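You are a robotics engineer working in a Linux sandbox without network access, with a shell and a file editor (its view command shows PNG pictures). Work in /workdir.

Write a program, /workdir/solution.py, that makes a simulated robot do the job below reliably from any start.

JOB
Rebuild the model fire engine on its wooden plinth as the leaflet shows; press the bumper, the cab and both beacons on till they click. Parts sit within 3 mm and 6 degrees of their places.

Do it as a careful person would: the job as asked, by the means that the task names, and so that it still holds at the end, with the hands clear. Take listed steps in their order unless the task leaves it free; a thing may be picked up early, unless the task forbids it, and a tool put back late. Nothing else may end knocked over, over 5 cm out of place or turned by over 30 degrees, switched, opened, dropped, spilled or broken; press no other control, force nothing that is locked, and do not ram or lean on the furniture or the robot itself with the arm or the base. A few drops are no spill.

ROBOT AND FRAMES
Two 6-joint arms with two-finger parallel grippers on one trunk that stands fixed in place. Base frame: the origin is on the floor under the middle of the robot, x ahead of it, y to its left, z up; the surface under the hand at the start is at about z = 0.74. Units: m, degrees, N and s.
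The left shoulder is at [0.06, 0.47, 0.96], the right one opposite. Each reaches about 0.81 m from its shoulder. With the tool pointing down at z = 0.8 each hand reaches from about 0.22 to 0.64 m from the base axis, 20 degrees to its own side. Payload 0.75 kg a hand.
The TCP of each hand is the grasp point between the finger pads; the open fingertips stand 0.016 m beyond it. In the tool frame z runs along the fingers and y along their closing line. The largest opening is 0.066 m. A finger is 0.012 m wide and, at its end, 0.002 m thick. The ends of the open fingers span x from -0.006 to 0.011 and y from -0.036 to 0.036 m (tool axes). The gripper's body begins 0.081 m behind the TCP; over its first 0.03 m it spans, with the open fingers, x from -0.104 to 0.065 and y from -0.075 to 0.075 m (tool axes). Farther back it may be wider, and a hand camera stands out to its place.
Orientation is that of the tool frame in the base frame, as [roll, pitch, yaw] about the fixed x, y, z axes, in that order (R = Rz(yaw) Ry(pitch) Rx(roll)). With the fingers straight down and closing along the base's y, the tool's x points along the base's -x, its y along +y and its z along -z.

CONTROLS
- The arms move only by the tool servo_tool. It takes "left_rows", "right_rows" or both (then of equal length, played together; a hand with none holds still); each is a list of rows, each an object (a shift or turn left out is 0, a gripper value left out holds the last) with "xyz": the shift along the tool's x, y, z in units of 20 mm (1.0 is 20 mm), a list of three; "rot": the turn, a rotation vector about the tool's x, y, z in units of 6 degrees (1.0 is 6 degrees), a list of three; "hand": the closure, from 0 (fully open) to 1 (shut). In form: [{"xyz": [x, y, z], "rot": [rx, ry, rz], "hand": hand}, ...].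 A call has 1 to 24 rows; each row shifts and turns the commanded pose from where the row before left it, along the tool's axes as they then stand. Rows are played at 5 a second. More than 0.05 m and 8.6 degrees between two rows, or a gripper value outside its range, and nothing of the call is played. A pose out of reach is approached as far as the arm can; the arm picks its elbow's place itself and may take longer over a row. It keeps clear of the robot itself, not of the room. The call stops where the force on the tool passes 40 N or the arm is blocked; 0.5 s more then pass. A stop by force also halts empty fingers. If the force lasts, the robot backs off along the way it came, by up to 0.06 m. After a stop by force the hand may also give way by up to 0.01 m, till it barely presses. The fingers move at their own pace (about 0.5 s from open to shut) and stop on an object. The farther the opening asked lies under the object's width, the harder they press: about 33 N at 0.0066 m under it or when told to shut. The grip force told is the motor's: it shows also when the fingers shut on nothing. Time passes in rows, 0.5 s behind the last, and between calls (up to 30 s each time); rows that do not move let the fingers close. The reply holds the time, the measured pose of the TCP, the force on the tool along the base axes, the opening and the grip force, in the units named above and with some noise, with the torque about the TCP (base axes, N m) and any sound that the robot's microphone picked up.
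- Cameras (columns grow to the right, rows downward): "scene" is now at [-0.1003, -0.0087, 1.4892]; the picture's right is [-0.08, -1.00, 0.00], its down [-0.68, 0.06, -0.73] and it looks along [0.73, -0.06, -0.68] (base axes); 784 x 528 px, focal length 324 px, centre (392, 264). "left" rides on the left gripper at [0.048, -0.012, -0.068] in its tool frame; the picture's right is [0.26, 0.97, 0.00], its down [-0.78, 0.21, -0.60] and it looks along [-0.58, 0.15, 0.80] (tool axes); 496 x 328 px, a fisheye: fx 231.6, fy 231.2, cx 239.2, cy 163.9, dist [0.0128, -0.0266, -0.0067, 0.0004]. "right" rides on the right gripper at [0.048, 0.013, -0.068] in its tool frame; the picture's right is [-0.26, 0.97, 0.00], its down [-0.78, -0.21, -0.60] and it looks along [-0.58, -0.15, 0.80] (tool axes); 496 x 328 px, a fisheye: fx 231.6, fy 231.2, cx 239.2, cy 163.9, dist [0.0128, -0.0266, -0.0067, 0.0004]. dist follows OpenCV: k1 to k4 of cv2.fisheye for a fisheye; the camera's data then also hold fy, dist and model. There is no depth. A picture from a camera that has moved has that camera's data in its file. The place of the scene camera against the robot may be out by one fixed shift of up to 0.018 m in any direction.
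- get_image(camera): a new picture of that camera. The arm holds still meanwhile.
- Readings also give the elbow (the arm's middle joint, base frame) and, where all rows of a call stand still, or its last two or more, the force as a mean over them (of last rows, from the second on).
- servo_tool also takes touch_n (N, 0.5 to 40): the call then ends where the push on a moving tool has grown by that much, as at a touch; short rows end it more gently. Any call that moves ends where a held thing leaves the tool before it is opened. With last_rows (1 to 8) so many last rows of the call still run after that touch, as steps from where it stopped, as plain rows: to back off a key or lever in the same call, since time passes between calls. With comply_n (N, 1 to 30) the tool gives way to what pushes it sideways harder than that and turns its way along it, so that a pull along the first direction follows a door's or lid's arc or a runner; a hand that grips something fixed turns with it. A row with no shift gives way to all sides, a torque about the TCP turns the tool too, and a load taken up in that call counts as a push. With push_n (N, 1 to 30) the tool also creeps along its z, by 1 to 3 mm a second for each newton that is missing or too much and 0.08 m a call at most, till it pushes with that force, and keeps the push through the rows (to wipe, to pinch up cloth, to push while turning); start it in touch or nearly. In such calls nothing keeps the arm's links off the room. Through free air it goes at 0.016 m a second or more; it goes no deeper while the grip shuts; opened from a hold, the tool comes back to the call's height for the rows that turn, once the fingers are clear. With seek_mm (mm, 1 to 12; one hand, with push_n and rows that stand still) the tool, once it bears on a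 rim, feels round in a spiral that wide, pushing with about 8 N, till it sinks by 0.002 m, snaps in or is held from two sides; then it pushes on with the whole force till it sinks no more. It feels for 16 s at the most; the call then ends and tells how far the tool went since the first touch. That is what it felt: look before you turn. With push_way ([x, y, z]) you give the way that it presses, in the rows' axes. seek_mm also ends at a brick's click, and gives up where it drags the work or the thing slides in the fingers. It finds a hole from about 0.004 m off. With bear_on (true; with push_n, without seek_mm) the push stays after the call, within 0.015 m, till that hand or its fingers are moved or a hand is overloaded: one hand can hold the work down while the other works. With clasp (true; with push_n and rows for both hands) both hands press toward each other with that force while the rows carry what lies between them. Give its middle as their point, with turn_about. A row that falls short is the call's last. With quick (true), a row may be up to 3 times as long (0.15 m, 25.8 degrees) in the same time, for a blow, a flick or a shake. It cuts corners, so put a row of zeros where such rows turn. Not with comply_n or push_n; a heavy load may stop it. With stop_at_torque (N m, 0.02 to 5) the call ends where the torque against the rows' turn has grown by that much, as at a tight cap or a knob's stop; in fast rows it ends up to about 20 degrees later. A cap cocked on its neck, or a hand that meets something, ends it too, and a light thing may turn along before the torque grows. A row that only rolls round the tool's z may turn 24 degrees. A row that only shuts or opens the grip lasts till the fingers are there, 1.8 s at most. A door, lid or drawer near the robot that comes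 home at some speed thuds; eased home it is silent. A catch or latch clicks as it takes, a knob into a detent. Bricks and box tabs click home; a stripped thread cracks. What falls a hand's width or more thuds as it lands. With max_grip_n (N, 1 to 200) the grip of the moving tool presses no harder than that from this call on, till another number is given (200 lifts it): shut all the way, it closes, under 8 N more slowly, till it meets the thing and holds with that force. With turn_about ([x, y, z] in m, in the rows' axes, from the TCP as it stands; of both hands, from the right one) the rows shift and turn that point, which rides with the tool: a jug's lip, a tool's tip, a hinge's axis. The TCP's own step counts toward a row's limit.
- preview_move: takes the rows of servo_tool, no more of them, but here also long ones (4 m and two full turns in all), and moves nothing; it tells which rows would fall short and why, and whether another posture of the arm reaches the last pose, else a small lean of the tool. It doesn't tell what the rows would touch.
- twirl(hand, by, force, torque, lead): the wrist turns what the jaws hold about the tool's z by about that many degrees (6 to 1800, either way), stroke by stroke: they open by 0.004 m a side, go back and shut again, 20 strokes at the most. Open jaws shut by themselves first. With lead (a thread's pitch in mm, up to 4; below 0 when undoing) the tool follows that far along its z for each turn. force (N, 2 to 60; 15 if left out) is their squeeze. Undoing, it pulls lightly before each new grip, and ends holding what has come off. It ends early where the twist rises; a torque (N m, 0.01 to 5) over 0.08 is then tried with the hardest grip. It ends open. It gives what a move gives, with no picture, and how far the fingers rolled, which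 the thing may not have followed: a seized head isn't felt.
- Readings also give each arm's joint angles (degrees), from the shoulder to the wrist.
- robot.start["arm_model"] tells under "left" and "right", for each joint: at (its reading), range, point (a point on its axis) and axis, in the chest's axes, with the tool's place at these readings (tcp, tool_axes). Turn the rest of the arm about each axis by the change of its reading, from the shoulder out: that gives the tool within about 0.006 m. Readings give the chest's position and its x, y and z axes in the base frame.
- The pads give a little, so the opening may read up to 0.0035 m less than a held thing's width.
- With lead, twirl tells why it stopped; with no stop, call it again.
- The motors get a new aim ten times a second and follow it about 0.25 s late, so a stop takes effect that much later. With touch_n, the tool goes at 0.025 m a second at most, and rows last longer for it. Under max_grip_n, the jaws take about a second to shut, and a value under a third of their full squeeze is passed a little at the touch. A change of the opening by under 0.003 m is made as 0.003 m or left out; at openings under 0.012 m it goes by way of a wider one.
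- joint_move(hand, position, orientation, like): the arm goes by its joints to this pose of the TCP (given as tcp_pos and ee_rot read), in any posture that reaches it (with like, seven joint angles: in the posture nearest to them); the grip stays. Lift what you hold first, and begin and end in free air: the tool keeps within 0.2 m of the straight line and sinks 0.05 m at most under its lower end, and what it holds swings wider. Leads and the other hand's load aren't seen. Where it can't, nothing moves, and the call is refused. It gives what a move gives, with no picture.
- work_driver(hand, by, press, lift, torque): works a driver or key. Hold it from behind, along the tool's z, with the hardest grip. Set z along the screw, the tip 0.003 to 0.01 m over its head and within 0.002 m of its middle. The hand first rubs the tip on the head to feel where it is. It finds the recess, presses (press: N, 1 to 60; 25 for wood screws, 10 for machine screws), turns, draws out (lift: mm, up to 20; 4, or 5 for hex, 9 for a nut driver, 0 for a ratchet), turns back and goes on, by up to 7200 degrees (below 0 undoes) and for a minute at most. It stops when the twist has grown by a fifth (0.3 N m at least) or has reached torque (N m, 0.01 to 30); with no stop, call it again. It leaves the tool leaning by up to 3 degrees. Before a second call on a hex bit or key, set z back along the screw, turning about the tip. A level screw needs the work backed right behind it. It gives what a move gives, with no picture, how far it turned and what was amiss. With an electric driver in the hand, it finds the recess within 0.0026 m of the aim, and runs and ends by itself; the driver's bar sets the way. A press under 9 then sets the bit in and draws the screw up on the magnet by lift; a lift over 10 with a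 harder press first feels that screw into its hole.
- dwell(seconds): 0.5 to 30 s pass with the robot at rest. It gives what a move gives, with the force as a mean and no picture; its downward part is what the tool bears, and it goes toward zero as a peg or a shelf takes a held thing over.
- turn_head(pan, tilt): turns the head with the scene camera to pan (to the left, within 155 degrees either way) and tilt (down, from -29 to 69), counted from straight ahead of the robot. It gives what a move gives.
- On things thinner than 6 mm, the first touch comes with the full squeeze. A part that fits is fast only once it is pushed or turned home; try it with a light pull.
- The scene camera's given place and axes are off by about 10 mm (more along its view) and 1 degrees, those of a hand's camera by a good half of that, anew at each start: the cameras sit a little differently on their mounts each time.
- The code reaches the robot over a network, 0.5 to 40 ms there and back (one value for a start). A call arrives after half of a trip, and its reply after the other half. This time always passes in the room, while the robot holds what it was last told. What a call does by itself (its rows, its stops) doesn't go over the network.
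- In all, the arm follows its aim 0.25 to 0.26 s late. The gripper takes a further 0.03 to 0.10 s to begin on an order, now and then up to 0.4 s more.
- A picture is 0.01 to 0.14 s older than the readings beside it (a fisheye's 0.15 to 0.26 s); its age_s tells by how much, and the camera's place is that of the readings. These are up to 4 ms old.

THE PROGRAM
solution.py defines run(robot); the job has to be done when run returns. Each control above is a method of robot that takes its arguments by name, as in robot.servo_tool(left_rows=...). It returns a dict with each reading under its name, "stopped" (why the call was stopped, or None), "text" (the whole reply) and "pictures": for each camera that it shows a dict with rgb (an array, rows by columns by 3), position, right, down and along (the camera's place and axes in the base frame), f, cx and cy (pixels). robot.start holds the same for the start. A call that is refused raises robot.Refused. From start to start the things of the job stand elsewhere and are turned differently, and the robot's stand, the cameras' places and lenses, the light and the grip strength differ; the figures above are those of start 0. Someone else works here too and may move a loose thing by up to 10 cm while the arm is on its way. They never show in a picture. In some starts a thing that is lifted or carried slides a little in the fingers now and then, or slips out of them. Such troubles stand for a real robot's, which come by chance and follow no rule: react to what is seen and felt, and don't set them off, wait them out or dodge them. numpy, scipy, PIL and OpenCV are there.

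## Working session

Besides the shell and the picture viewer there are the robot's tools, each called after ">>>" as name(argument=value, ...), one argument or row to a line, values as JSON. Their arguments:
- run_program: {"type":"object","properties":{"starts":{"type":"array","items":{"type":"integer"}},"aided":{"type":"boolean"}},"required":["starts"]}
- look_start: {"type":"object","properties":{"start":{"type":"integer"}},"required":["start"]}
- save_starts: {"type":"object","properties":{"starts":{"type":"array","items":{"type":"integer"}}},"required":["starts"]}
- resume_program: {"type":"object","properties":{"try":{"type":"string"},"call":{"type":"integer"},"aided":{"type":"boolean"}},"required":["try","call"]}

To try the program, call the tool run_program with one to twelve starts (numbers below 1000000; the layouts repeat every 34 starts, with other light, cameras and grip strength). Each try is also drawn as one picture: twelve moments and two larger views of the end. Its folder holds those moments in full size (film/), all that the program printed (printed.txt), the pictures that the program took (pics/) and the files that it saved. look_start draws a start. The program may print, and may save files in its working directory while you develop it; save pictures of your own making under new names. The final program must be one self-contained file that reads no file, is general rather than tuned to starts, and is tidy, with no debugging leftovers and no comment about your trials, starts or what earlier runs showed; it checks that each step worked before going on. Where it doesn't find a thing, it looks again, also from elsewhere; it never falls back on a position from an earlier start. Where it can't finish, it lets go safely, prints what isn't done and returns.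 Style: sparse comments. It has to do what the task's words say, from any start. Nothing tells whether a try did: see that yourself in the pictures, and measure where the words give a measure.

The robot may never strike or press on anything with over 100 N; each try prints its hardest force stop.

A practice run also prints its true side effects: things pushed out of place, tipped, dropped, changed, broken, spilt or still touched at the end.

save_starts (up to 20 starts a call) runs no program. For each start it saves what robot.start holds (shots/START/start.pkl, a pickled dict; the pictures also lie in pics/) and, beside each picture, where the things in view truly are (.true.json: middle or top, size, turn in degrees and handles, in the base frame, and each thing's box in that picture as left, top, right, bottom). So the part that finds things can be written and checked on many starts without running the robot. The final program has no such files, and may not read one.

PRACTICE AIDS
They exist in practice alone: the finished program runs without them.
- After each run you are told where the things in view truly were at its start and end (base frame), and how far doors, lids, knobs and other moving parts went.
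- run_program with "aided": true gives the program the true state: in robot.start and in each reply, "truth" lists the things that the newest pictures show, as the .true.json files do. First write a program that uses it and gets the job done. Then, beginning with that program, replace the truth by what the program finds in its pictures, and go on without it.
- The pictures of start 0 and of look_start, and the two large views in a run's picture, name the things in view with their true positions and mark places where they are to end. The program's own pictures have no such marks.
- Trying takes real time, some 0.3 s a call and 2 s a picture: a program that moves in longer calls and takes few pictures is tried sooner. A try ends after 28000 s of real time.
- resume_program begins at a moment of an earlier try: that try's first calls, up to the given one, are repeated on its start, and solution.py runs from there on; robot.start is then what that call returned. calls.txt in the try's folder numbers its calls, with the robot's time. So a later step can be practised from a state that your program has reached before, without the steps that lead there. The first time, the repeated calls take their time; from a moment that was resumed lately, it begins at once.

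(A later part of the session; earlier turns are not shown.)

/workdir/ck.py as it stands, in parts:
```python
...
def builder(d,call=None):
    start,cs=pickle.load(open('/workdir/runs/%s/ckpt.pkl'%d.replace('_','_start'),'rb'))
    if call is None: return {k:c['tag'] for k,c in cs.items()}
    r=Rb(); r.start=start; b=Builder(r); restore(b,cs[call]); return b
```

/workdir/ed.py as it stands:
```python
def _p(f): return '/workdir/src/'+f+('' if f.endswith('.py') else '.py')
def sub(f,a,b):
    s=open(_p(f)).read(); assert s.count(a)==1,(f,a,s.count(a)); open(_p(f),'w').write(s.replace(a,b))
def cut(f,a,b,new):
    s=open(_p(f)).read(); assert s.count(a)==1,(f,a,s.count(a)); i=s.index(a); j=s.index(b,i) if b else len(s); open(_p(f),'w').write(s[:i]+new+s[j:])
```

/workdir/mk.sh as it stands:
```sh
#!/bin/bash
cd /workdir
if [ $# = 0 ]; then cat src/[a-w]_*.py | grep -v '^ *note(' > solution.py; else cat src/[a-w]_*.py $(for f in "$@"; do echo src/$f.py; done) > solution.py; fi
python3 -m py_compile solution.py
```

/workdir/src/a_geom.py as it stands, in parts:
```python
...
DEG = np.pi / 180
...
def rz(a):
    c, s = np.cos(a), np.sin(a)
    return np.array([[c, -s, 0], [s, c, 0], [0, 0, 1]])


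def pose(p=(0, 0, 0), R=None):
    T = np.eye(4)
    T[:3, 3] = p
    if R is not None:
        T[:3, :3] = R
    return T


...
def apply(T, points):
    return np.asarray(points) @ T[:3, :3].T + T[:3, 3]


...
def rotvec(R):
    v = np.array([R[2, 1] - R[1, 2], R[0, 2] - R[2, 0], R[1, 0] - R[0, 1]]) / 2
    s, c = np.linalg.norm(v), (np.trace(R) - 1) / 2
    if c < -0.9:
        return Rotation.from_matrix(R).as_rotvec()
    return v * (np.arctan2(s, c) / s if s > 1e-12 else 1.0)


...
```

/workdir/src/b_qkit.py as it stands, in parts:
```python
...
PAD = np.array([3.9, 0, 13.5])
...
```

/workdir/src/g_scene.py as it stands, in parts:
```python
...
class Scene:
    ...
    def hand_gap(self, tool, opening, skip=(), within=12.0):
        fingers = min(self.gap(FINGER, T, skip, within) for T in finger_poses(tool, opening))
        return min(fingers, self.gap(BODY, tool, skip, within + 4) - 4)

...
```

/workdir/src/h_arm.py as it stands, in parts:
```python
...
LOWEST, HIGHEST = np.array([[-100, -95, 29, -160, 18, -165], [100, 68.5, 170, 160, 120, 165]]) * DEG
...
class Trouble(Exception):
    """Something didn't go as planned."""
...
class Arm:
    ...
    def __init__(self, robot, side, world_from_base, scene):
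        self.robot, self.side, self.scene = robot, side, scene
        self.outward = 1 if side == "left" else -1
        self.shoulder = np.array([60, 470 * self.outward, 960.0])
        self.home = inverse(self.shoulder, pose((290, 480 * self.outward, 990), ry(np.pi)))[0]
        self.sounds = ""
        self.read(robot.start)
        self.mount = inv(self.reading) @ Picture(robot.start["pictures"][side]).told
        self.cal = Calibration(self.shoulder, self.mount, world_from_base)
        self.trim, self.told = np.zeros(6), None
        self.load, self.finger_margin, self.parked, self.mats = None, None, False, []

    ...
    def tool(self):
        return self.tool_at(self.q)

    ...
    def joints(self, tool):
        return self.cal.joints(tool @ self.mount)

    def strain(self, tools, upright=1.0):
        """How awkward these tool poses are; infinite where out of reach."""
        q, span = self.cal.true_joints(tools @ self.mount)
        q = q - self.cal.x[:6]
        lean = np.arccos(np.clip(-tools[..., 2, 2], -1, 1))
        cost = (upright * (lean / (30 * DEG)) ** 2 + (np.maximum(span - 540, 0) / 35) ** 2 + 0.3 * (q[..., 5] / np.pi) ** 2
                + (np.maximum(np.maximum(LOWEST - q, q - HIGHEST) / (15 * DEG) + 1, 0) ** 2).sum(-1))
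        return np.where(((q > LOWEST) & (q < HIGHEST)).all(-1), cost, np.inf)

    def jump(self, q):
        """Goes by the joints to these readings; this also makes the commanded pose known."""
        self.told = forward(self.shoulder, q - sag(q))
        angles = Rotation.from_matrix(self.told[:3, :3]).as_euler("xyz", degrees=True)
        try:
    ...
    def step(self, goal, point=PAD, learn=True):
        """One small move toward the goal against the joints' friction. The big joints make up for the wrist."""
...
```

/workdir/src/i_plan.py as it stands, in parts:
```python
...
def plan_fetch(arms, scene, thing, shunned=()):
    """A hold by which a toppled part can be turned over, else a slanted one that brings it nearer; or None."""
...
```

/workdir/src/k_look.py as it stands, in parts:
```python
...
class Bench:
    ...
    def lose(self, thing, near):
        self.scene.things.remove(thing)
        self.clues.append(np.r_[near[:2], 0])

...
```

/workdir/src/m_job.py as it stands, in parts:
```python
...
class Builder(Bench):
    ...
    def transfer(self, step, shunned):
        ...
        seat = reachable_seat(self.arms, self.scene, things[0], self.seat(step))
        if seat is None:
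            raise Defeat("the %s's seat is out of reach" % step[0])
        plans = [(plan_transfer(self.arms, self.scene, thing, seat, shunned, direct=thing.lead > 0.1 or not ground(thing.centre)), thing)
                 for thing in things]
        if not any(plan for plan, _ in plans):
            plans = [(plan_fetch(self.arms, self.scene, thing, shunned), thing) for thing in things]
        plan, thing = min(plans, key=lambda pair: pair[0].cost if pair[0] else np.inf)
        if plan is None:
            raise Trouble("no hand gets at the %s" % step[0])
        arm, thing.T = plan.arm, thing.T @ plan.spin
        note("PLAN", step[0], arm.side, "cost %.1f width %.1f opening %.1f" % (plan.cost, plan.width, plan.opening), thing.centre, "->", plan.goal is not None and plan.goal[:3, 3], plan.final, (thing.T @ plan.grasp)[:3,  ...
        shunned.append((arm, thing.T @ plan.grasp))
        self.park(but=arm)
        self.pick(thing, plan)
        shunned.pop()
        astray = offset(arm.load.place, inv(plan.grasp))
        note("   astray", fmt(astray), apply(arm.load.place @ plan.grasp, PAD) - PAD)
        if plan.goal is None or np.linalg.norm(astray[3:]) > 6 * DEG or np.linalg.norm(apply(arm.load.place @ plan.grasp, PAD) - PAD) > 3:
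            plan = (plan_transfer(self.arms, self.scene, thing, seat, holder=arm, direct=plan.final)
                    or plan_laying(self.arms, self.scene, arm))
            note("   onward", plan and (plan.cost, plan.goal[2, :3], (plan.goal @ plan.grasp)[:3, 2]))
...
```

```bash
cd /workdir && cat /tmp/a5.py; cat ck.py; sed -n 1,273p src/b_qkit.py | sed -n '/^class Kind/,/^CHASSIS/p' | head -150
```

```text
from ck import *
import dev,time
ks=builder('023_118'); k=max(ks)
b=builder('023_118',k)
th=[t for t in b.loose if t.kind.name=='siren'][0]; T0=th.T
for dx,dy,yaw in ((0,0,0),(0,0,20),(0,0,45),(0,0,70),(0,0,90),(0,0,135),(0,0,180),(-10,0,0),(0,30,0),(0,-30,0)):
    th.T=pose((dx,dy,0))@T0@pose(R=rz(yaw*DEG)); t=time.time()
    p=plan_fetch(b.arms,b.scene,th)
    if p: tool=th.T@p.grasp; print(dx,dy,yaw,'%.0fs'%(time.time()-t),p.arm.side,'%.1f %.1f %.1f'%(p.cost,p.width,p.opening),tool[:3,2],p.grasp[:3,1],apply(p.grasp,PAD),b.scene.hand_gap(tool,p.opening,[th]),p.arm.joints(tool)[1]/DEG)
    else: print(dx,dy,yaw,None,time.time()-t)
from dev import *
_note=note
exec(open('/workdir/src/x_log.py').read().split('LOG=[]')[0])
src=open('/workdir/src/x_log.py').read(); ALLKINDS=KINDS
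exec(src[src.index('def restore'):src.index('_transfer=Builder.transfer')])
class Rb:
    Refused=Exception
def builder(d,call=None):
    start,cs=pickle.load(open('/workdir/runs/%s/ckpt.pkl'%d.replace('_','_start'),'rb'))
    if call is None: return {k:c['tag'] for k,c in cs.items()}
    r=Rb(); r.start=start; b=Builder(r); restore(b,cs[call]); return b
class Kind:
    """A sort of part. Each grip is (closing axis, width, points where the fingertips may meet).

    'mouths' are the heights over its seat at which it has to find its way over other parts and onto its pins,
    and 'play' is how far it may be off there. 'press' is where to press it till it clicks, 'tail' where to hold it down
    so that it can't tip, and 'weak' lists grips that are only good for fetching it.
    """

    def __init__(self, name, solids, grips, symmetry=1, mouths=(7.3,), play=1.3, press=None, tail=None,
                 mistakes=(), weak=()):
        self.name, self.shape, self.mouths, self.play = name, Shape(solids), mouths, play
        self.press, self.tail, self.mistakes = press, tail, mistakes
        self.spins = np.array([pose(R=rz(2 * np.pi * k / symmetry)) for k in range(symmetry)])
        paints = np.concatenate(self.shape.paints)
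        self.round, self.paints = symmetry == ROUND, np.unique(np.where(paints == MIRROR, CHROME, paints))
        faces = [np.eye(3), rx(np.pi), ry(np.pi / 2), rx(np.pi / 2), rx(-np.pi / 2), ry(-np.pi / 2)]
        self.rests = [R for R in faces[:{1: 6, 2: 4}.get(symmetry, 3)]
                      if np.abs(R[2]) @ self.shape.size < 3.5 * (np.abs(R[:2]) @ self.shape.size).min()]
        self.grips, self.weak = [(axis, width, at) for axis, width, points in grips for at in points], weak
        grasps = [(T, width, rank) for rank, (axis, width, at) in enumerate(self.grips) for T in fan(at, axis)]
        self.grasps, self.widths, self.ranks = (np.array(column) for column in zip(*grasps))

    def grips_lying(self, up):
        """The grips that there are when 'up' (in the part's axes) points up, as (closing line, width, point, cost)."""
        grips = [(np.eye(3)["xy".index(axis)], width, np.array(at), cost)
                 for some, cost in ((self.grips, 0), (self.weak, 2)) for axis, width, at in some]
        if up[2] > 0:
            return grips
        size, top = self.shape.size, self.shape.middle @ up + max(self.shape.size @ np.abs(up) / 2 - 6, 0)
        grips += [(line, line @ size, self.shape.middle + share * size * np.cross(line, up), 1.5 + 6 * abs(share))
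                  for line in np.eye(3) for share in (0, -0.15, 0.15, -0.3, 0.3) if line @ size < 62]
        return [(line, width, at + up * (top + 1.5 - at @ up), cost) for line, width, at, cost in grips if line @ up == 0]

    def slanted(self, up, phase=None):
        """Grasps on a part with this side up, with their widths and how poor they are. Each phase gives other slants."""
        spun, grasps = self.round and up[2] > 0, []
        shift = ((phase or 0) * np.sqrt([2, 3, 5]) + 0.5) % 1 - 0.5
        rolls, yaws = 8 * (np.arange(-3, 4) + shift[0]), 12 * ((np.arange(15) if spun else np.arange(-3, 4)) + shift[1])
        slants = [(0, 0)] if phase is None else itertools.product(rolls, yaws)
        for (roll, yaw), (face, width, at, cost), drop in itertools.product(slants, self.grips_lying(up), (-1.5, 0, 1.5, 3)):
            askew, face = (0, rz(yaw * DEG) @ face) if spun else (yaw, face)
            frame = np.stack([np.cross(face, up), face, up], 1) @ rz(askew * DEG) @ rx(roll * DEG) @ ry(7.5 * shift[2] * DEG)
            line, point, reach = frame[:, 1], at - up * drop, 0.9 * width + 4
            depths, _, normals = zip(*(self.shape.cast(point - way * reach, way[None]) for way in (line, -line)))
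            (a, b), facing = np.ravel(depths), np.abs(np.vstack(normals) @ np.c_[line, face])
            if (facing > [0.75, 0.85]).all() and 2 * reach - a - b > 0.8 * width:
                point, width = point + line * (a - b) / 2, 2 * reach - a - b
            elif max(abs(roll), abs(askew)) > 13:
                continue
            elif cost:
                cost += 3
            cost += (roll / 12) ** 2 + (askew / 18) ** 2 + 0.1 * abs(drop) + 6 * (width < 5)
            grasps.append((pose(point, frame) @ FAN, width + 0.2 * abs(askew), cost))
        fans, widths, costs = zip(*grasps)
        return np.concatenate(fans), np.repeat(widths, len(FAN)), np.repeat(costs, len(FAN))

    def turnings(self, up):
        """Ways to let go of a part that lay with this side up, as (what is up after, what is up in the hand, cost)."""
        ways = [(up, up, 60.0)]
        for goal in (R[2].round() for R in self.rests if up[2] < 1 and R[2, 2] > -0.5 and abs(R[2] @ up) < 0.5):
            brink = np.arctan2(np.abs(up) @ self.shape.size, np.abs(goal) @ self.shape.size)
            ways += [(goal, np.cos(tilt) * goal + np.sin(tilt) * up, 20 * (goal[2] < 1) + 12 * (tilt / brink) ** 3)
                     for tilt in np.arange(brink - 3 * DEG, -2 * DEG, -3 * DEG)]
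        return ways

    def differ(self, A, B):
        """Whether two poses are more than a small error apart."""
        return min(np.linalg.norm(offset(A @ spin, B)[3:]) for spin in self.spins) > 25 * DEG


CHASSIS = Kind("chassis", chassis_solids(), [("y", 110, [(0, 0, 10)])])
```

```bash
cd /workdir && cat > /tmp/b1.py <<'E'
from ck import *
import dev,time
ks=builder('035_152'); print(ks)
k=max(ks)
b=builder('035_152',k)
th=[t for t in b.loose if t.kind.name=='siren'][0]; T0=th.T
print(th.centre, rotvec(T0[:3,:3])/DEG, b.built['chassis'].centre, b.easel.T[:3,3], b.scene.midline)
for a in b.arms: print(a.cal.x[:6]/DEG, a.cal.W[:3,3] if hasattr(a.cal,'W') else [k for k in vars(a.cal)])
for t in b.scene.things[1:]:
    if np.linalg.norm(t.centre-th.centre)<200: print(t.kind and t.kind.name, t.centre)
t=time.time(); p=plan_fetch(b.arms,b.scene,th); print(p, time.time()-t)
for hi in (69,69.5,70):
    HIGHEST[1]=hi*DEG; t=time.time(); p=plan_fetch(b.arms,b.scene,th)
    if p: tool=th.T@p.grasp; print(hi,'%.0fs'%(time.time()-t),p.arm.side,'%.1f %.1f %.1f'%(p.cost,p.width,p.opening),tool[:3,2],p.grasp[:3,1],apply(p.grasp,PAD),b.scene.hand_gap(tool,p.opening,[th]),p.arm.joints(tool)/DEG)
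    else: print(hi,None,time.time()-t)
E
./py /tmp/b1.py; ls runs/035_start152 | head -20
```

```text
{130: 'bumper', 175: 'bumper', 231: 'press bumper', 259: 'headlight panel', 312: 'headlight panel', 380: 'siren', 382: 'siren', 383: 'siren', 384: 'siren', 385: 'siren', 386: 'siren', 387: 'siren', 388: 'siren', 389: 'siren', 390: 'siren', 391: 'siren', 392: 'siren'}
[164.38  19.78   9.47] [ -0.    -0.   177.05] [72.13  0.03 35.94] [241.86  17.5   -8.  ] 23.999999999999996
[-0.21 -0.21  0.9   0.62  0.38  0.93] ['shoulder', 'mount', 'stand', 'x', 'P', 'last', 'sightings']
[-0.08 -0.32  0.69 -0.98 -0.68 -1.35] ['shoulder', 'mount', 'stand', 'x', 'P', 'last', 'sightings']
chassis [72.13  0.03 35.94]
bumper [ 72.52 164.21  39.67]
panel [ 72.49 158.36  51.77]
siren [164.38  19.78   9.47]
<dev.Plan object at 0x7f97ae6d4830> 2.3717164993286133
69 3s right 8.3 15.6 20.6 [ 0.13  0.57 -0.81] [-1.    0.06  0.08] [ 0.6 -0.  12.5] 0.7010471862466687 [ 30.7   67.99  38.64  33.62  51.62 112.29]
69.5 3s right 8.2 15.6 20.6 [ 0.13  0.57 -0.81] [-1.    0.06  0.08] [ 0.6 -0.  12.5] 0.7010471862466687 [ 30.7   67.99  38.64  33.62  51.62 112.29]
70 1s right 6.4 15.0 23.0 [ 0.15  0.49 -0.86] [-0.99 -0.    0.14] [ 0.6  0.  12.5] 2.917239735368753 [ 32.25  69.43  33.6   24.98  55.18 115.69]
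calls.txt
ckpt.pkl
film
film.png
log.pkl
notes.txt
pics
printed.txt
solution.py
```

```bash
cd /workdir && cat > /tmp/b2.py <<'E'
from ck import *
import dev,time
rng=np.random.default_rng(0)
for run_,k in (('035_152',380),('023_118',378)):
  for i in range(7):
    b=builder(run_,k)
    th=[t for t in b.loose if t.kind.name=='siren'][0]
    if i:
        th.T=pose((*rng.normal(0,1.5,2),0))@th.T@pose(R=rz(rng.normal(0,4)*DEG))
        for a in b.arms: a.cal.x[:6]+=rng.normal(0,.5,6)*DEG
    t=time.time(); p=plan_fetch(b.arms,b.scene,th)
    if p: tool=th.T@p.grasp; print(run_,'%.0fs'%(time.time()-t),p.arm.side,'%.1f %.1f %.1f'%(p.cost,p.width,p.opening),tool[:3,2],p.grasp[:3,1],'%.1f'%b.scene.hand_gap(tool,p.opening,[th]),'%.1f'%(p.arm.joints(tool)[1]/DEG))
    else: print(run_,None,time.time()-t)
E
./py /tmp/b2.py
```

```text
035_152 3s right 8.3 15.6 20.6 [ 0.13  0.57 -0.81] [-1.    0.06  0.08] 0.7 68.0
035_152 None 16.401060819625854
035_152 1s right 7.5 15.0 20.0 [ 0.16  0.49 -0.86] [-0.99 -0.    0.14] 2.1 68.1
035_152 None 18.890881538391113
035_152 None 16.838740825653076
035_152 2s right 9.5 15.6 20.6 [ 0.19  0.48 -0.86] [ 0.97 -0.05 -0.22] 1.4 68.1
035_152 8s right 9.5 15.8 20.8 [ 0.14  0.58 -0.8 ] [ 0.99 -0.07 -0.13] 0.8 67.3
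023_118 7s right 9.6 16.6 21.6 [ 0.15  0.58 -0.8 ] [ 0.98  0.14 -0.13] 0.8 67.6
023_118 10s right 13.1 13.9 18.9 [ 0.22  0.41 -0.89] [-0.21  0.88 -0.42] 0.8 67.8
023_118 11s right 12.0 13.4 18.4 [ 0.24  0.36 -0.9 ] [-0.17  0.92 -0.37] 0.5 68.1
023_118 11s right 8.8 16.4 21.4 [ 0.19  0.47 -0.86] [-0.98 -0.12  0.18] 0.8 67.7
023_118 9s right 8.8 15.3 20.3 [ 0.18  0.52 -0.83] [ 0.99  0.03 -0.15] 1.8 68.1
023_118 2s right 8.2 16.8 21.8 [ 0.13  0.57 -0.81] [-0.98 -0.15  0.08] 0.7 67.0
023_118 6s right 10.3 16.6 21.6 [ 0.11  0.68 -0.72] [0.99 0.14 0.01] 1.7 67.9
```

View /workdir/runs/035_start152/film.png

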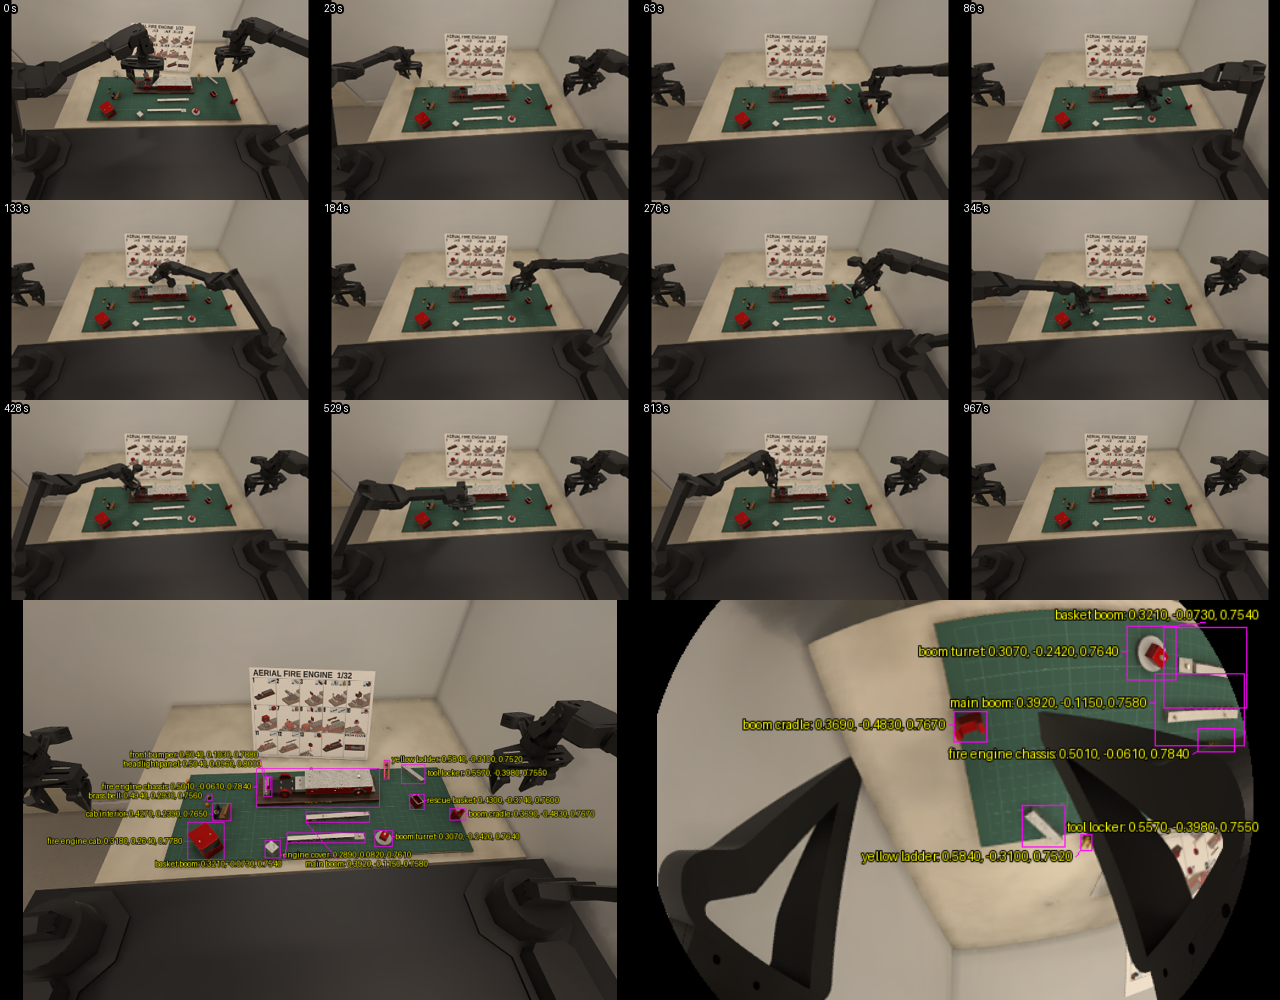

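```bash
cd /workdir && cat > /tmp/b3.py <<'E'
import pickle,glob,numpy as np
out=[]
for f in sorted(glob.glob('/workdir/runs/0[23]*/log.pkl')):
    try: L=pickle.load(open(f,'rb'))['log']
    except Exception as e: continue
    qs=[(r[s+'_joint angles'],i,s) for i,(n,k,r) in enumerate(L) for s in('left','right') if s+'_joint angles' in r]
    if qs:
        q=max(qs,key=lambda x:x[0][1]); out.append((q[0][1],f.split('/')[-2],q[1],q[2]))
for o in sorted(out)[::-1][:10]: print(o)
import sys
s=pickle.load(open('/workdir/runs/035_start152/ckpt.pkl','rb'))[0]
print([j['range'] for j in s['arm_model']['right']['joints']] if 'joints' in s['arm_model']['right'] else s['arm_model']['right'])
E
./py /tmp/b3.py | cut -c1-900
```

```text
(68.5, '034_start118', 397, 'right')
(68.4, '035_start140', 190, 'right')
(67.7, '021_start109', 290, 'left')
(67.5, '035_start159', 150, 'left')
(67.3, '023_start125', 156, 'left')
(67.1, '035_start137', 133, 'left')
(67.0, '036_start138', 279, 'left')
(67.0, '032_start142', 224, 'left')
(66.5, '020_start81', 139, 'right')
(66.4, '020_start73', 2096, 'left')
{'at': [23.53, -2.7, 0.0, 99.45, 0.09, 84.15, 23.34], 'range': [[-175.0, 175.0], [-104.0, 70.0], [0.0, 0.0], [2.0, 178.0], [-175.0, 175.0], [-105.0, 126.0], [-175.0, 175.0]], 'point': [[0.06, -0.47, -0.048], [0.06, -0.47, 0.0], [0.06, -0.47, 0.0], [0.1016, -0.4519, 0.3025], [0.2837, -0.3726, 0.2789], [0.3748, -0.333, 0.2672], [0.3732, -0.3335, 0.1625]], 'axis': [[0.0, 0.0, 1.0], [-0.3992, 0.9169, 0.0], [0.0, 0.0, 0.0], [-0.3992, 0.9169, 0.0], [0.9105, 0.3964, -0.1176], [-0.399, 0.9169, 0.0015], [-0.0151, -0.0049, -0.9999]], 'slides': [False, False, False, False, False, False, False], 'tcp': [0.3718, -0.3339, 0.0675], 'tool_axes': [[-0.9999, -0.0022, 0.0143], [-0.0023, 1.0, -0.0049], [-0.0143,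 -0.0049, -0.9999]]}
```

```bash
cd /workdir && cat > /tmp/e.py <<'E'
from ed import *
sub('h_arm','''        self.trim, self.told = np.zeros(6), None
''','''        self.trim, self.told, self.highest = np.zeros(6), None, HIGHEST
''')
sub('h_arm','''np.maximum(LOWEST - q, q - HIGHEST) / (15 * DEG) + 1, 0) ** 2).sum(-1))
        return np.where(((q > LOWEST) & (q < HIGHEST)).all(-1), cost, np.inf)
''','''np.maximum(LOWEST - q, q - HIGHEST) / (15 * DEG) + 1, 0) ** 2).sum(-1))
        return np.where(((q > LOWEST) & (q < self.highest)).all(-1), cost, np.inf)

    def stretch(self):
        """Gives up the shoulder's reserve."""
        self.highest = HIGHEST + np.eye(6)[1] * 1.3 * DEG
''')
sub('m_job','''        if plan is None:
            raise Trouble("no hand gets at the %s" % step[0])
''','''        if plan is None:
            for arm in self.arms:
                arm.stretch()
            self.lose(thing, thing.centre)
            raise Trouble("no hand gets at the %s" % step[0])
''')
E
./py /tmp/e.py && ./mk.sh x_log && cat > /tmp/b2.py <<'E'
from ck import *
import dev,time
rng=np.random.default_rng(0)
for run_,k in (('035_152',380),):
  for i in range(10):
    b=builder(run_,k)
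    th=[t for t in b.loose if t.kind.name=='siren'][0]
    if i:
        th.T=pose((*rng.normal(0,1.5,2),0))@th.T@pose(R=rz(rng.normal(0,4)*DEG))
        for a in b.arms: a.cal.x[:6]+=rng.normal(0,.5,6)*DEG
    for a in b.arms: a.stretch()
    t=time.time(); p=plan_fetch(b.arms,b.scene,th)
    if p: tool=th.T@p.grasp; print(run_,'%.0fs'%(time.time()-t),p.arm.side,'%.1f %.1f %.1f'%(p.cost,p.width,p.opening),tool[:3,2],p.grasp[:3,1],'%.1f'%b.scene.hand_gap(tool,p.opening,[th]),'%.1f'%(p.arm.joints(tool)[1]/DEG))
    else: print(run_,None,time.time()-t)
E
./py /tmp/b2.py
```

```text
035_152 2s right 8.3 15.6 20.6 [ 0.13  0.57 -0.81] [-1.    0.06  0.08] 0.7 68.0
035_152 6s right 8.4 15.2 23.2 [ 0.17  0.5  -0.85] [ 0.98 -0.01 -0.19] 2.2 69.2
035_152 1s right 7.5 15.0 20.0 [ 0.16  0.49 -0.86] [-0.99 -0.    0.14] 2.1 68.1
035_152 1s right 7.8 15.0 20.0 [ 0.15  0.49 -0.86] [-0.99 -0.    0.14] 2.5 69.0
035_152 4s right 10.6 16.3 21.3 [ 0.15  0.55 -0.82] [ 0.98 -0.11 -0.16] 0.5 68.6
035_152 3s right 9.5 15.6 20.6 [ 0.19  0.48 -0.86] [ 0.97 -0.05 -0.22] 1.4 68.1
035_152 3s right 9.0 15.6 20.6 [ 0.09  0.58 -0.81] [-1.    0.06  0.08] 0.7 69.3
035_152 1s right 7.9 15.0 20.0 [ 0.16  0.49 -0.86] [-0.99 -0.    0.14] 2.1 68.6
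035_152 3s right 8.7 15.6 20.6 [ 0.1   0.58 -0.81] [-1.    0.06  0.08] 0.7 69.1
035_152 3s right 9.1 16.3 21.3 [ 0.12  0.65 -0.75] [ 0.99 -0.11 -0.02] 2.8 69.2
```

>>> run_program(
  starts=[173,174,186,141,143,145],
  aided=true,
)

```text
start 173: the program ran to its end; ended at 1687 s after 1428 calls; force stops 0; side effects: none; picture: runs/037_start173/film.png
truly, at the start (base frame, m): fire engine chassis middle [0.454, -0.076, 0.784], turned -92.0 degrees; headlight panel middle [0.58, 0.254, 0.744], turned 59.0 degrees; brass bell middle [0.525, 0.229, 0.756], turned 162.0 degrees; siren middle [0.531, -0.079, 0.758], turned 166.0 degrees; cab interior middle [0.318, 0.177, 0.765], turned -9.0 degrees; engine cover middle [0.381, 0.176, 0.761], turned -131.0 degrees; tool locker middle [0.533, -0.177, 0.755], turned -89.0 degrees; yellow ladder middle [0.485, -0.313, 0.755], turned 10.0 degrees; boom cradle middle [0.29, -0.316, 0.767], turned -83.0 degrees; boom turret middle [0.274, -0.41, 0.764], turned -52.0 degrees; main boom middle [0.344, -0.078, 0.758], turned -89.0 degrees; basket boom middle [0.274, -0.086, 0.754], turned -91.0 degrees; rescue basket middle [0.36, -0.443, 0.76], turned 18.0 degrees; front bumper middle [0.45, 0.27, 0.756], turned -175.0 degrees; fire engine cab middle [0.475, 0.375, 0.776], turned 0.0 degrees; amber beacon middle [0.346, 0.226, 0.755], turned 22.0 degrees
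truly, at the end (base frame, m): fire engine chassis middle [0.454, -0.076, 0.784], turned -92.0 degrees; headlight panel middle [0.459, 0.081, 0.8], turned -92.0 degrees; siren middle [0.43, 0.087, 0.8], turned -91.0 degrees; cab interior middle [0.458, 0.045, 0.801], turned -92.0 degrees; engine cover middle [0.456, -0.02, 0.809], turned -92.0 degrees; tool locker middle [0.425, -0.115, 0.819], turned 88.0 degrees; boom cradle middle [0.455, -0.05, 0.831], turned 88.0 degrees; boom turret middle [0.45, -0.207, 0.828], turned -92.0 degrees; main boom middle [0.453, -0.122, 0.848], turned -92.0 degrees; basket boom middle [0.452, -0.139, 0.858], turned -92.0 degrees; rescue basket middle [0.448, -0.239, 0.868], turned 88.0 degrees; front bumper middle [0.459, 0.088, 0.788], turned -92.0 degrees; fire engine cab middle [0.458, 0.036, 0.814], turned -92.0 degrees; amber beacon middle [0.474, 0.045, 0.845], turned 109.0 degrees; amber beacon middle [0.442, 0.046, 0.845], turned -113.0 degrees
built 16 calls 1428 pictures 176 troubles [' locker things have been moved']

start 174: the program ran to its end; ended at 2657 s after 2564 calls; force stops 0; side effects: none; picture: runs/037_start174/film.png
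truly, at the start (base frame, m): fire engine chassis middle [0.509, -0.1, 0.784], turned -91.0 degrees; headlight panel middle [0.482, 0.272, 0.757], turned 104.0 degrees; brass bell middle [0.572, 0.238, 0.756], turned -98.0 degrees; siren middle [0.624, 0.221, 0.746], turned 74.0 degrees; cab interior middle [0.431, 0.193, 0.765], turned -49.0 degrees; engine cover middle [0.407, 0.067, 0.761], turned 101.0 degrees; tool locker middle [0.728, -0.368, 0.747], turned -86.0 degrees; yellow ladder middle [0.644, -0.331, 0.747], turned 26.0 degrees; boom cradle middle [0.314, -0.303, 0.767], turned 128.0 degrees; boom turret middle [0.336, -0.228, 0.764], turned -178.0 degrees; main boom middle [0.397, -0.387, 0.758], turned -2.0 degrees; basket boom middle [0.325, -0.072, 0.754], turned -90.0 degrees; rescue basket middle [0.488, -0.462, 0.76], turned 91.0 degrees; front bumper middle [0.591, -0.11, 0.756], turned 178.0 degrees; fire engine cab middle [0.372, 0.34, 0.778], turned 138.0 degrees; amber beacon middle [0.378, 0.209, 0.755], turned 122.0 degrees
truly, at the end (base frame, m): fire engine chassis middle [0.51, -0.1, 0.784], turned -91.0 degrees; headlight panel middle [0.512, 0.057, 0.8], turned -90.0 degrees; brass bell middle [0.542, 0.063, 0.799], turned -139.0 degrees; siren middle [0.482, 0.063, 0.8], turned -91.0 degrees; cab interior middle [0.511, 0.021, 0.801], turned -91.0 degrees; engine cover middle [0.51, -0.043, 0.809], turned -91.0 degrees; tool locker middle [0.482, -0.139, 0.819], turned 89.0 degrees; boom cradle middle [0.51, -0.074, 0.831], turned 89.0 degrees; boom turret middle [0.508, -0.23, 0.828], turned 179.0 degrees; main boom middle [0.51, -0.146, 0.848], turned -91.0 degrees; basket boom middle [0.509, -0.163, 0.858], turned -91.0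 degrees; rescue basket middle [0.507, -0.263, 0.868], turned -91.0 degrees; front bumper middle [0.512, 0.064, 0.788], turned -90.0 degrees; fire engine cab middle [0.511, 0.012, 0.814], turned -91.0 degrees; amber beacon middle [0.527, 0.022, 0.845], turned 139.0 degrees
built 16 calls 2564 pictures 258 troubles [' headlight panel things have been moved', ' locker things have been moved', " locker the locker doesn't find its pins", " locker the locker doesn't find its pins"]

start 186: the program ran to its end; ended at 1604 s after 1404 calls; force stops 0; side effects: none; picture: runs/037_start186/film.png
truly, at the start (base frame, m): fire engine chassis middle [0.501, -0.061, 0.784], turned -91.0 degrees; headlight panel middle [0.594, 0.178, 0.757], turned 66.0 degrees; brass bell middle [0.494, 0.293, 0.756], turned -30.0 degrees; cab interior middle [0.427, 0.239, 0.765], turned -98.0 degrees; engine cover middle [0.289, 0.082, 0.761], turned -45.0 degrees; tool locker middle [0.557, -0.398, 0.755], turned -146.0 degrees; yellow ladder middle [0.584, -0.31, 0.752], turned -13.0 degrees; boom cradle middle [0.369, -0.483, 0.767], turned -171.0 degrees; boom turret middle [0.307, -0.242, 0.764], turned -37.0 degrees; main boom middle [0.392, -0.115, 0.758], turned 91.0 degrees; basket boom middle [0.321, -0.073, 0.754], turned -90.0 degrees; rescue basket middle [0.43, -0.374, 0.76], turned 110.0 degrees; front bumper middle [0.634, 0.274, 0.753], turned 114.0 degrees; fire engine cab middle [0.318, 0.264, 0.778], turned 40.0 degrees; amber beacon middle [0.569, 0.376, 0.755], turned -107.0 degrees; amber beacon middle [0.462, 0.293, 0.755], turned 126.0 degrees
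truly, at the end (base frame, m): fire engine chassis middle [0.501, -0.061, 0.784], turned -91.0 degrees; headlight panel middle [0.503, 0.097, 0.8], turned -91.0 degrees; brass bell middle [0.534, 0.101, 0.799], turned -172.0 degrees; siren middle [0.474, 0.103, 0.8], turned -91.0 degrees; cab interior middle [0.503, 0.061, 0.801], turned -91.0 degrees; engine cover middle [0.502, -0.004, 0.809], turned -91.0 degrees; tool locker middle [0.473, -0.1, 0.819], turned -91.0 degrees; yellow ladder middle [0.529, -0.101, 0.819], turned 89.0 degrees; boom cradle middle [0.502, -0.034, 0.831], turned 89.0 degrees; boom turret middle [0.499, -0.19, 0.828], turned -91.0 degrees; main boom middle [0.501, -0.105, 0.848], turned -91.0 degrees; basket boom middle [0.5, -0.123, 0.858], turned -91.0 degrees; rescue basket middle [0.499, -0.222, 0.868], turned -91.0 degrees; front bumper middle [0.504, 0.103, 0.788], turned -91.0 degrees; fire engine cab middle [0.503, 0.052, 0.814], turned -91.0 degrees; amber beacon middle [0.519, 0.061, 0.845], turned 62.0 degrees
built 16 calls 1404 pictures 169 troubles []

start 141: the program ran to its end; ended at 2057 s after 1730 calls; force stops 0; side effects: none; picture: runs/037_start141/film.png
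truly, at the start (base frame, m): fire engine chassis middle [0.52, -0.043, 0.784], turned 92.0 degrees; headlight panel middle [0.511, 0.192, 0.757], turned -2.0 degrees; brass bell middle [0.585, 0.3, 0.756], turned -54.0 degrees; siren middle [0.545, 0.283, 0.758], turned 94.0 degrees; cab interior middle [0.441, 0.206, 0.765], turned 111.0 degrees; engine cover middle [0.325, 0.22, 0.761], turned -55.0 degrees; tool locker middle [0.536, -0.435, 0.755], turned 65.0 degrees; yellow ladder middle [0.526, -0.297, 0.755], turned -43.0 degrees; boom cradle middle [0.361, 0.088, 0.767], turned 92.0 degrees; boom turret middle [0.424, -0.468, 0.764], turned -18.0 degrees; main boom middle [0.403, -0.118, 0.758], turned 106.0 degrees; basket boom middle [0.302, -0.21, 0.754], turned 94.0 degrees; rescue basket middle [0.31, -0.415, 0.76], turned -11.0 degrees; front bumper middle [0.715, 0.232, 0.748], turned 161.0 degrees; fire engine cab middle [0.412, 0.294, 0.778], turned -97.0 degrees; amber beacon middle [0.411, 0.119, 0.755], turned -85.0 degrees
truly, at the end (base frame, m): fire engine chassis middle [0.52, -0.043, 0.784], turned 92.0 degrees; headlight panel middle [0.525, -0.2, 0.8], turned 92.0 degrees; brass bell middle [0.495, -0.207, 0.799], turned -44.0 degrees; cab interior middle [0.524, -0.164, 0.801], turned 92.0 degrees; engine cover middle [0.522, -0.1, 0.809], turned -88.0 degrees; tool locker middle [0.547, -0.002, 0.819], turned 92.0 degrees; yellow ladder middle [0.491, -0.004, 0.819], turned -89.0 degrees; boom cradle middle [0.521, -0.069, 0.831], turned 92.0 degrees; boom turret middle [0.516, 0.087, 0.828], turned -178.0 degrees; main boom middle [0.518, 0.001, 0.848], turned 92.0 degrees; basket boom middle [0.518, 0.018, 0.858], turned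 92.0 degrees; rescue basket middle [0.515, 0.118, 0.868], turned -88.0 degrees; front bumper middle [0.525, -0.207, 0.788], turned 92.0 degrees; fire engine cab middle [0.523, -0.155, 0.814], turned 92.0 degrees; amber beacon middle [0.508, -0.165, 0.845], turned -122.0 degrees; amber beacon middle [0.54, -0.164, 0.845], turned -133.0 degrees
built 16 calls 1730 pictures 217 troubles [' bumper the grip on the bumper missed']

start 143: the program ran to its end; ended at 1596 s after 1352 calls; force stops 0; side effects: none; picture: runs/037_start143/film.png
truly, at the start (base frame, m): fire engine chassis middle [0.494, -0.066, 0.784], turned -89.0 degrees; headlight panel middle [0.701, 0.21, 0.749], turned -117.0 degrees; brass bell middle [0.53, 0.229, 0.756], turned -110.0 degrees; siren middle [0.741, 0.301, 0.75], turned -139.0 degrees; cab interior middle [0.366, 0.195, 0.765], turned -30.0 degrees; engine cover middle [0.281, 0.099, 0.761], turned -24.0 degrees; tool locker middle [0.602, -0.412, 0.754], turned -115.0 degrees; yellow ladder middle [0.516, -0.343, 0.755], turned 79.0 degrees; boom cradle middle [0.426, -0.404, 0.767], turned 124.0 degrees; boom turret middle [0.324, -0.369, 0.764], turned 36.0 degrees; main boom middle [0.382, -0.028, 0.758], turned 89.0 degrees; basket boom middle [0.315, -0.085, 0.754], turned -88.0 degrees; rescue basket middle [0.536, -0.468, 0.76], turned -14.0 degrees; front bumper middle [0.542, 0.316, 0.756], turned -110.0 degrees; fire engine cab middle [0.314, 0.279, 0.778], turned -97.0 degrees; amber beacon middle [0.376, 0.278, 0.755], turned 86.0 degrees
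truly, at the end (base frame, m): fire engine chassis middle [0.494, -0.066, 0.784], turned -89.0 degrees; headlight panel middle [0.491, 0.091, 0.8], turned -89.0 degrees; siren middle [0.461, 0.096, 0.8], turned -89.0 degrees; cab interior middle [0.492, 0.055, 0.801], turned -89.0 degrees; engine cover middle [0.493, -0.009, 0.809], turned -89.0 degrees; tool locker middle [0.467, -0.107, 0.819], turned -89.0 degrees; boom cradle middle [0.494, -0.04, 0.831], turned 91.0 degrees; boom turret middle [0.497, -0.196, 0.828], turned 1.0 degrees; main boom middle [0.495, -0.112, 0.848], turned -89.0 degrees; basket boom middle [0.496, -0.129, 0.858], turned -89.0 degrees; rescue basket middle [0.498, -0.229, 0.868], turned 91.0 degrees; front bumper middle [0.491, 0.098, 0.788], turned -89.0 degrees; fire engine cab middle [0.492, 0.046, 0.814], turned -89.0 degrees; amber beacon middle [0.476, 0.055, 0.845], turned -161.0 degrees
built 16 calls 1352 pictures 173 troubles [' siren things have been moved']

start 145: the program ran to its end; ended at 1290 s after 657 calls; force stops 0; side effects: none; picture: runs/037_start145/film.png
truly, at the start (base frame, m): fire engine chassis middle [0.561, -0.047, 0.784], turned -90.0 degrees; headlight panel middle [0.539, 0.178, 0.757], turned -87.0 degrees; siren middle [0.671, 0.209, 0.75], turned -100.0 degrees; cab interior middle [0.365, 0.265, 0.765], turned -55.0 degrees; engine cover middle [0.35, 0.18, 0.761], turned 40.0 degrees; tool locker middle [0.636, -0.394, 0.755], turned 14.0 degrees; yellow ladder middle [0.671, -0.318, 0.752], turned -42.0 degrees; boom cradle middle [0.476, -0.311, 0.767], turned 105.0 degrees; boom turret middle [0.499, -0.476, 0.764], turned -43.0 degrees; main boom middle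 [0.451, -0.052, 0.758], turned -88.0 degrees; basket boom middle [0.369, -0.111, 0.754], turned -105.0 degrees; rescue basket middle [0.395, -0.449, 0.76], turned 135.0 degrees; front bumper middle [0.611, 0.25, 0.756], turned -169.0 degrees; fire engine cab middle [0.473, 0.386, 0.778], turned -145.0 degrees; green work board middle [0.489, -0.047, 0.744], turned -90.0 degrees
truly, at the end (base frame, m): fire engine chassis middle [0.561, -0.047, 0.784], turned -90.0 degrees; headlight panel middle [0.562, 0.111, 0.8], turned -90.0 degrees; brass bell middle [0.606, 0.116, 0.772], turned -81.0 degrees; siren middle [0.532, 0.116, 0.8], turned -88.0 degrees; cab interior middle [0.365, 0.265, 0.765], turned -55.0 degrees; engine cover middle [0.35, 0.18, 0.761], turned 40.0 degrees; tool locker middle [0.636, -0.394, 0.755], turned 14.0 degrees; yellow ladder middle [0.671, -0.318, 0.752], turned -42.0 degrees; boom cradle middle [0.476, -0.311, 0.767], turned 105.0 degrees; boom turret middle [0.499, -0.476, 0.764], turned -43.0 degrees; main boom middle [0.451, -0.052, 0.758], turned -88.0 degrees; basket boom middle [0.369, -0.111, 0.754], turned -105.0 degrees; rescue basket middle [0.395, -0.449, 0.76], turned 135.0 degrees; front bumper middle [0.562, 0.117, 0.788], turned -90.0 degrees; fire engine cab middle [0.473, 0.386, 0.778], turned -145.0 degrees; amber beacon middle [0.631, 0.35, 0.755], turned -80.0 degrees
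Stopped: the bell is nowhere to be seen. Not done: bell, interior, cab, left beacon, right beacon, engine cover, cradle, ladder, locker, turret, main boom, basket boom, basket.
built 3 calls 657 pictures 130 troubles [' bumper things have been moved', ' bell the bell slipped out']
```

```bash
cd /workdir && ./py fin.py 037 2>&1 | cut -c1-260; grep -n "" runs/037_start145/notes.txt | sed -n '/CKPT bell/,$p' | grep -v "down " | head -60 | cut -c1-220; grep -h "^\[.*cpu" runs/037*/notes.txt
```

```text
037_start141 16 snaps 4 maxerr 1.7 []
037_start143 16 snaps 4 maxerr 1.6 []
037_start145 16 snaps 1 maxerr 333.5 ['interior [-190.1 -196.   -35.9] yaw 35 tilt 0', 'engine cover [-170.  -211.   -48.2] yaw -50 tilt 0', 'locker [307. 103. -64.] yaw -76 tilt 0', 'ladder [231.   82.  -67.1] yaw 48 tilt 7', 'cradle [290. -85. -64.] yaw 15 t
037_start173 16 snaps 4 maxerr 2.1 []
037_start174 16 snaps 5 maxerr 1.8 []
037_start186 16 snaps 4 maxerr 1.9 []
140:[330] CKPT bell
141:[330] PLAN bell left cost 7.9 width 11.6 opening 19.6 [164.06 166.67   8.35] -> [103.19 163.33  42.14] True [ 0.3  -0.53 -0.79]
142:[334]    locate 57 -0.26 0.32 0.00 -0.00 -0.00 -0.04 share 0.74 TRUTH [-0.7 -0.  -0.1] yaw -51 tilt 0/0
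143:[334]    likeness 1.49
144:[340]    locate 58 0.02 0.12 0.00 0.00 0.00 -0.04 share 0.73 TRUTH [-0.8 -0.1 -0.1] yaw -51 tilt 0/0
145:[348]    gripped 11.2 20.4
146:[350]    held 59 1.79 0.08 1.39 0.00 0.03 0.01 0.72
147:[351]    astray 1.89 0.08 1.25 -0.21 -0.19 0.27 [1.92 0.08 1.27]
148:[353]    >> servo_tool stopped in row 11 (left hand): the held thing left the tool; the commanded pose is now the measured one []
149:[354] TROUBLE bell the bell slipped out
150:[355] CKPT bell
151:[355] find 0 missing ['bell'] []
152:[359]    looked at [150. 240.   5.]
153:[359] find 1 missing ['bell'] []
154:[363]    looked at [-24. 156.   5.]
155:[363] find 2 missing ['bell'] []
156:[366]    looked at [212. 276.  -3.]
157:[366] find 3 missing ['bell'] []
158:[369]    looked at [180. 328.  -3.]
159:[369] find 4 missing ['bell'] []
160:[373]    looked at [148.  28.   5.]
161:[373] find 5 missing ['bell'] []
162:[376]    looked at [214. 126.  -3.]
163:[376] find 6 missing ['bell'] []
164:[379]    looked at [-86. 268.   5.]
165:[379] find 7 missing ['bell'] []
166:[379]    looked at [218.  50.  -3.]
167:[379] find 7 missing ['bell'] []
168:[383]    looked at [176. 360.  -3.]
169:[383] find 8 missing ['bell'] []
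170:[388]    looked at [280. 482.  -3.]
171:[388] find 9 missing ['bell'] []
172:[392]    looked at [214. 182.  -3.]
173:[392] find 10 missing ['bell'] []
174:[397]    looked at [180. -96.  -3.]
175:[397] find 11 missing ['bell'] []
176:[401]    looked at [-184.    8.   -3.]
177:[401] find 12 missing ['bell'] []
178:[406]    looked at [144. 444.  -3.]
179:[406] find 13 missing ['bell'] []
180:[412]    looked at [ 254. -394.   -3.]
181:[412] find 14 missing ['bell'] []
182:[416]    looked at [ 178. -390.   -3.]
183:[416] find 15 missing ['bell'] []
184:[419]    looked at [ 102. -446.   -3.]
185:[419] find 16 missing ['bell'] []
186:[423]    looked at [ 214. -254.   -3.]
187:[423] find 17 missing ['bell'] []
188:[426]    looked at [ 186. -288.   -3.]
189:[426] find 18 missing ['bell'] []
190:[430]    looked at [-184. -364.   -3.]
191:[430] find 19 missing ['bell'] []
192:[433]    looked at [-184. -424.   -3.]
193:[433] find 20 missing ['bell'] []
194:[438]    looked at [ -82. -446.   -3.]
195:[438] find 21 missing ['bell'] []
196:[444]    looked at [174. 404.  -3.]
197:[444] find 22 missing ['bell'] []
198:[448]    looked at [-74. 390.   5.]
199:[448] find 23 missing ['bell'] []
[1730] cpu 138 rss 520
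[1352] cpu 119 rss 590
[657] cpu 165 rss 738
[1428] cpu 120 rss 482
[2564] cpu 182 rss 540
[1404] cpu 123 rss 534
```

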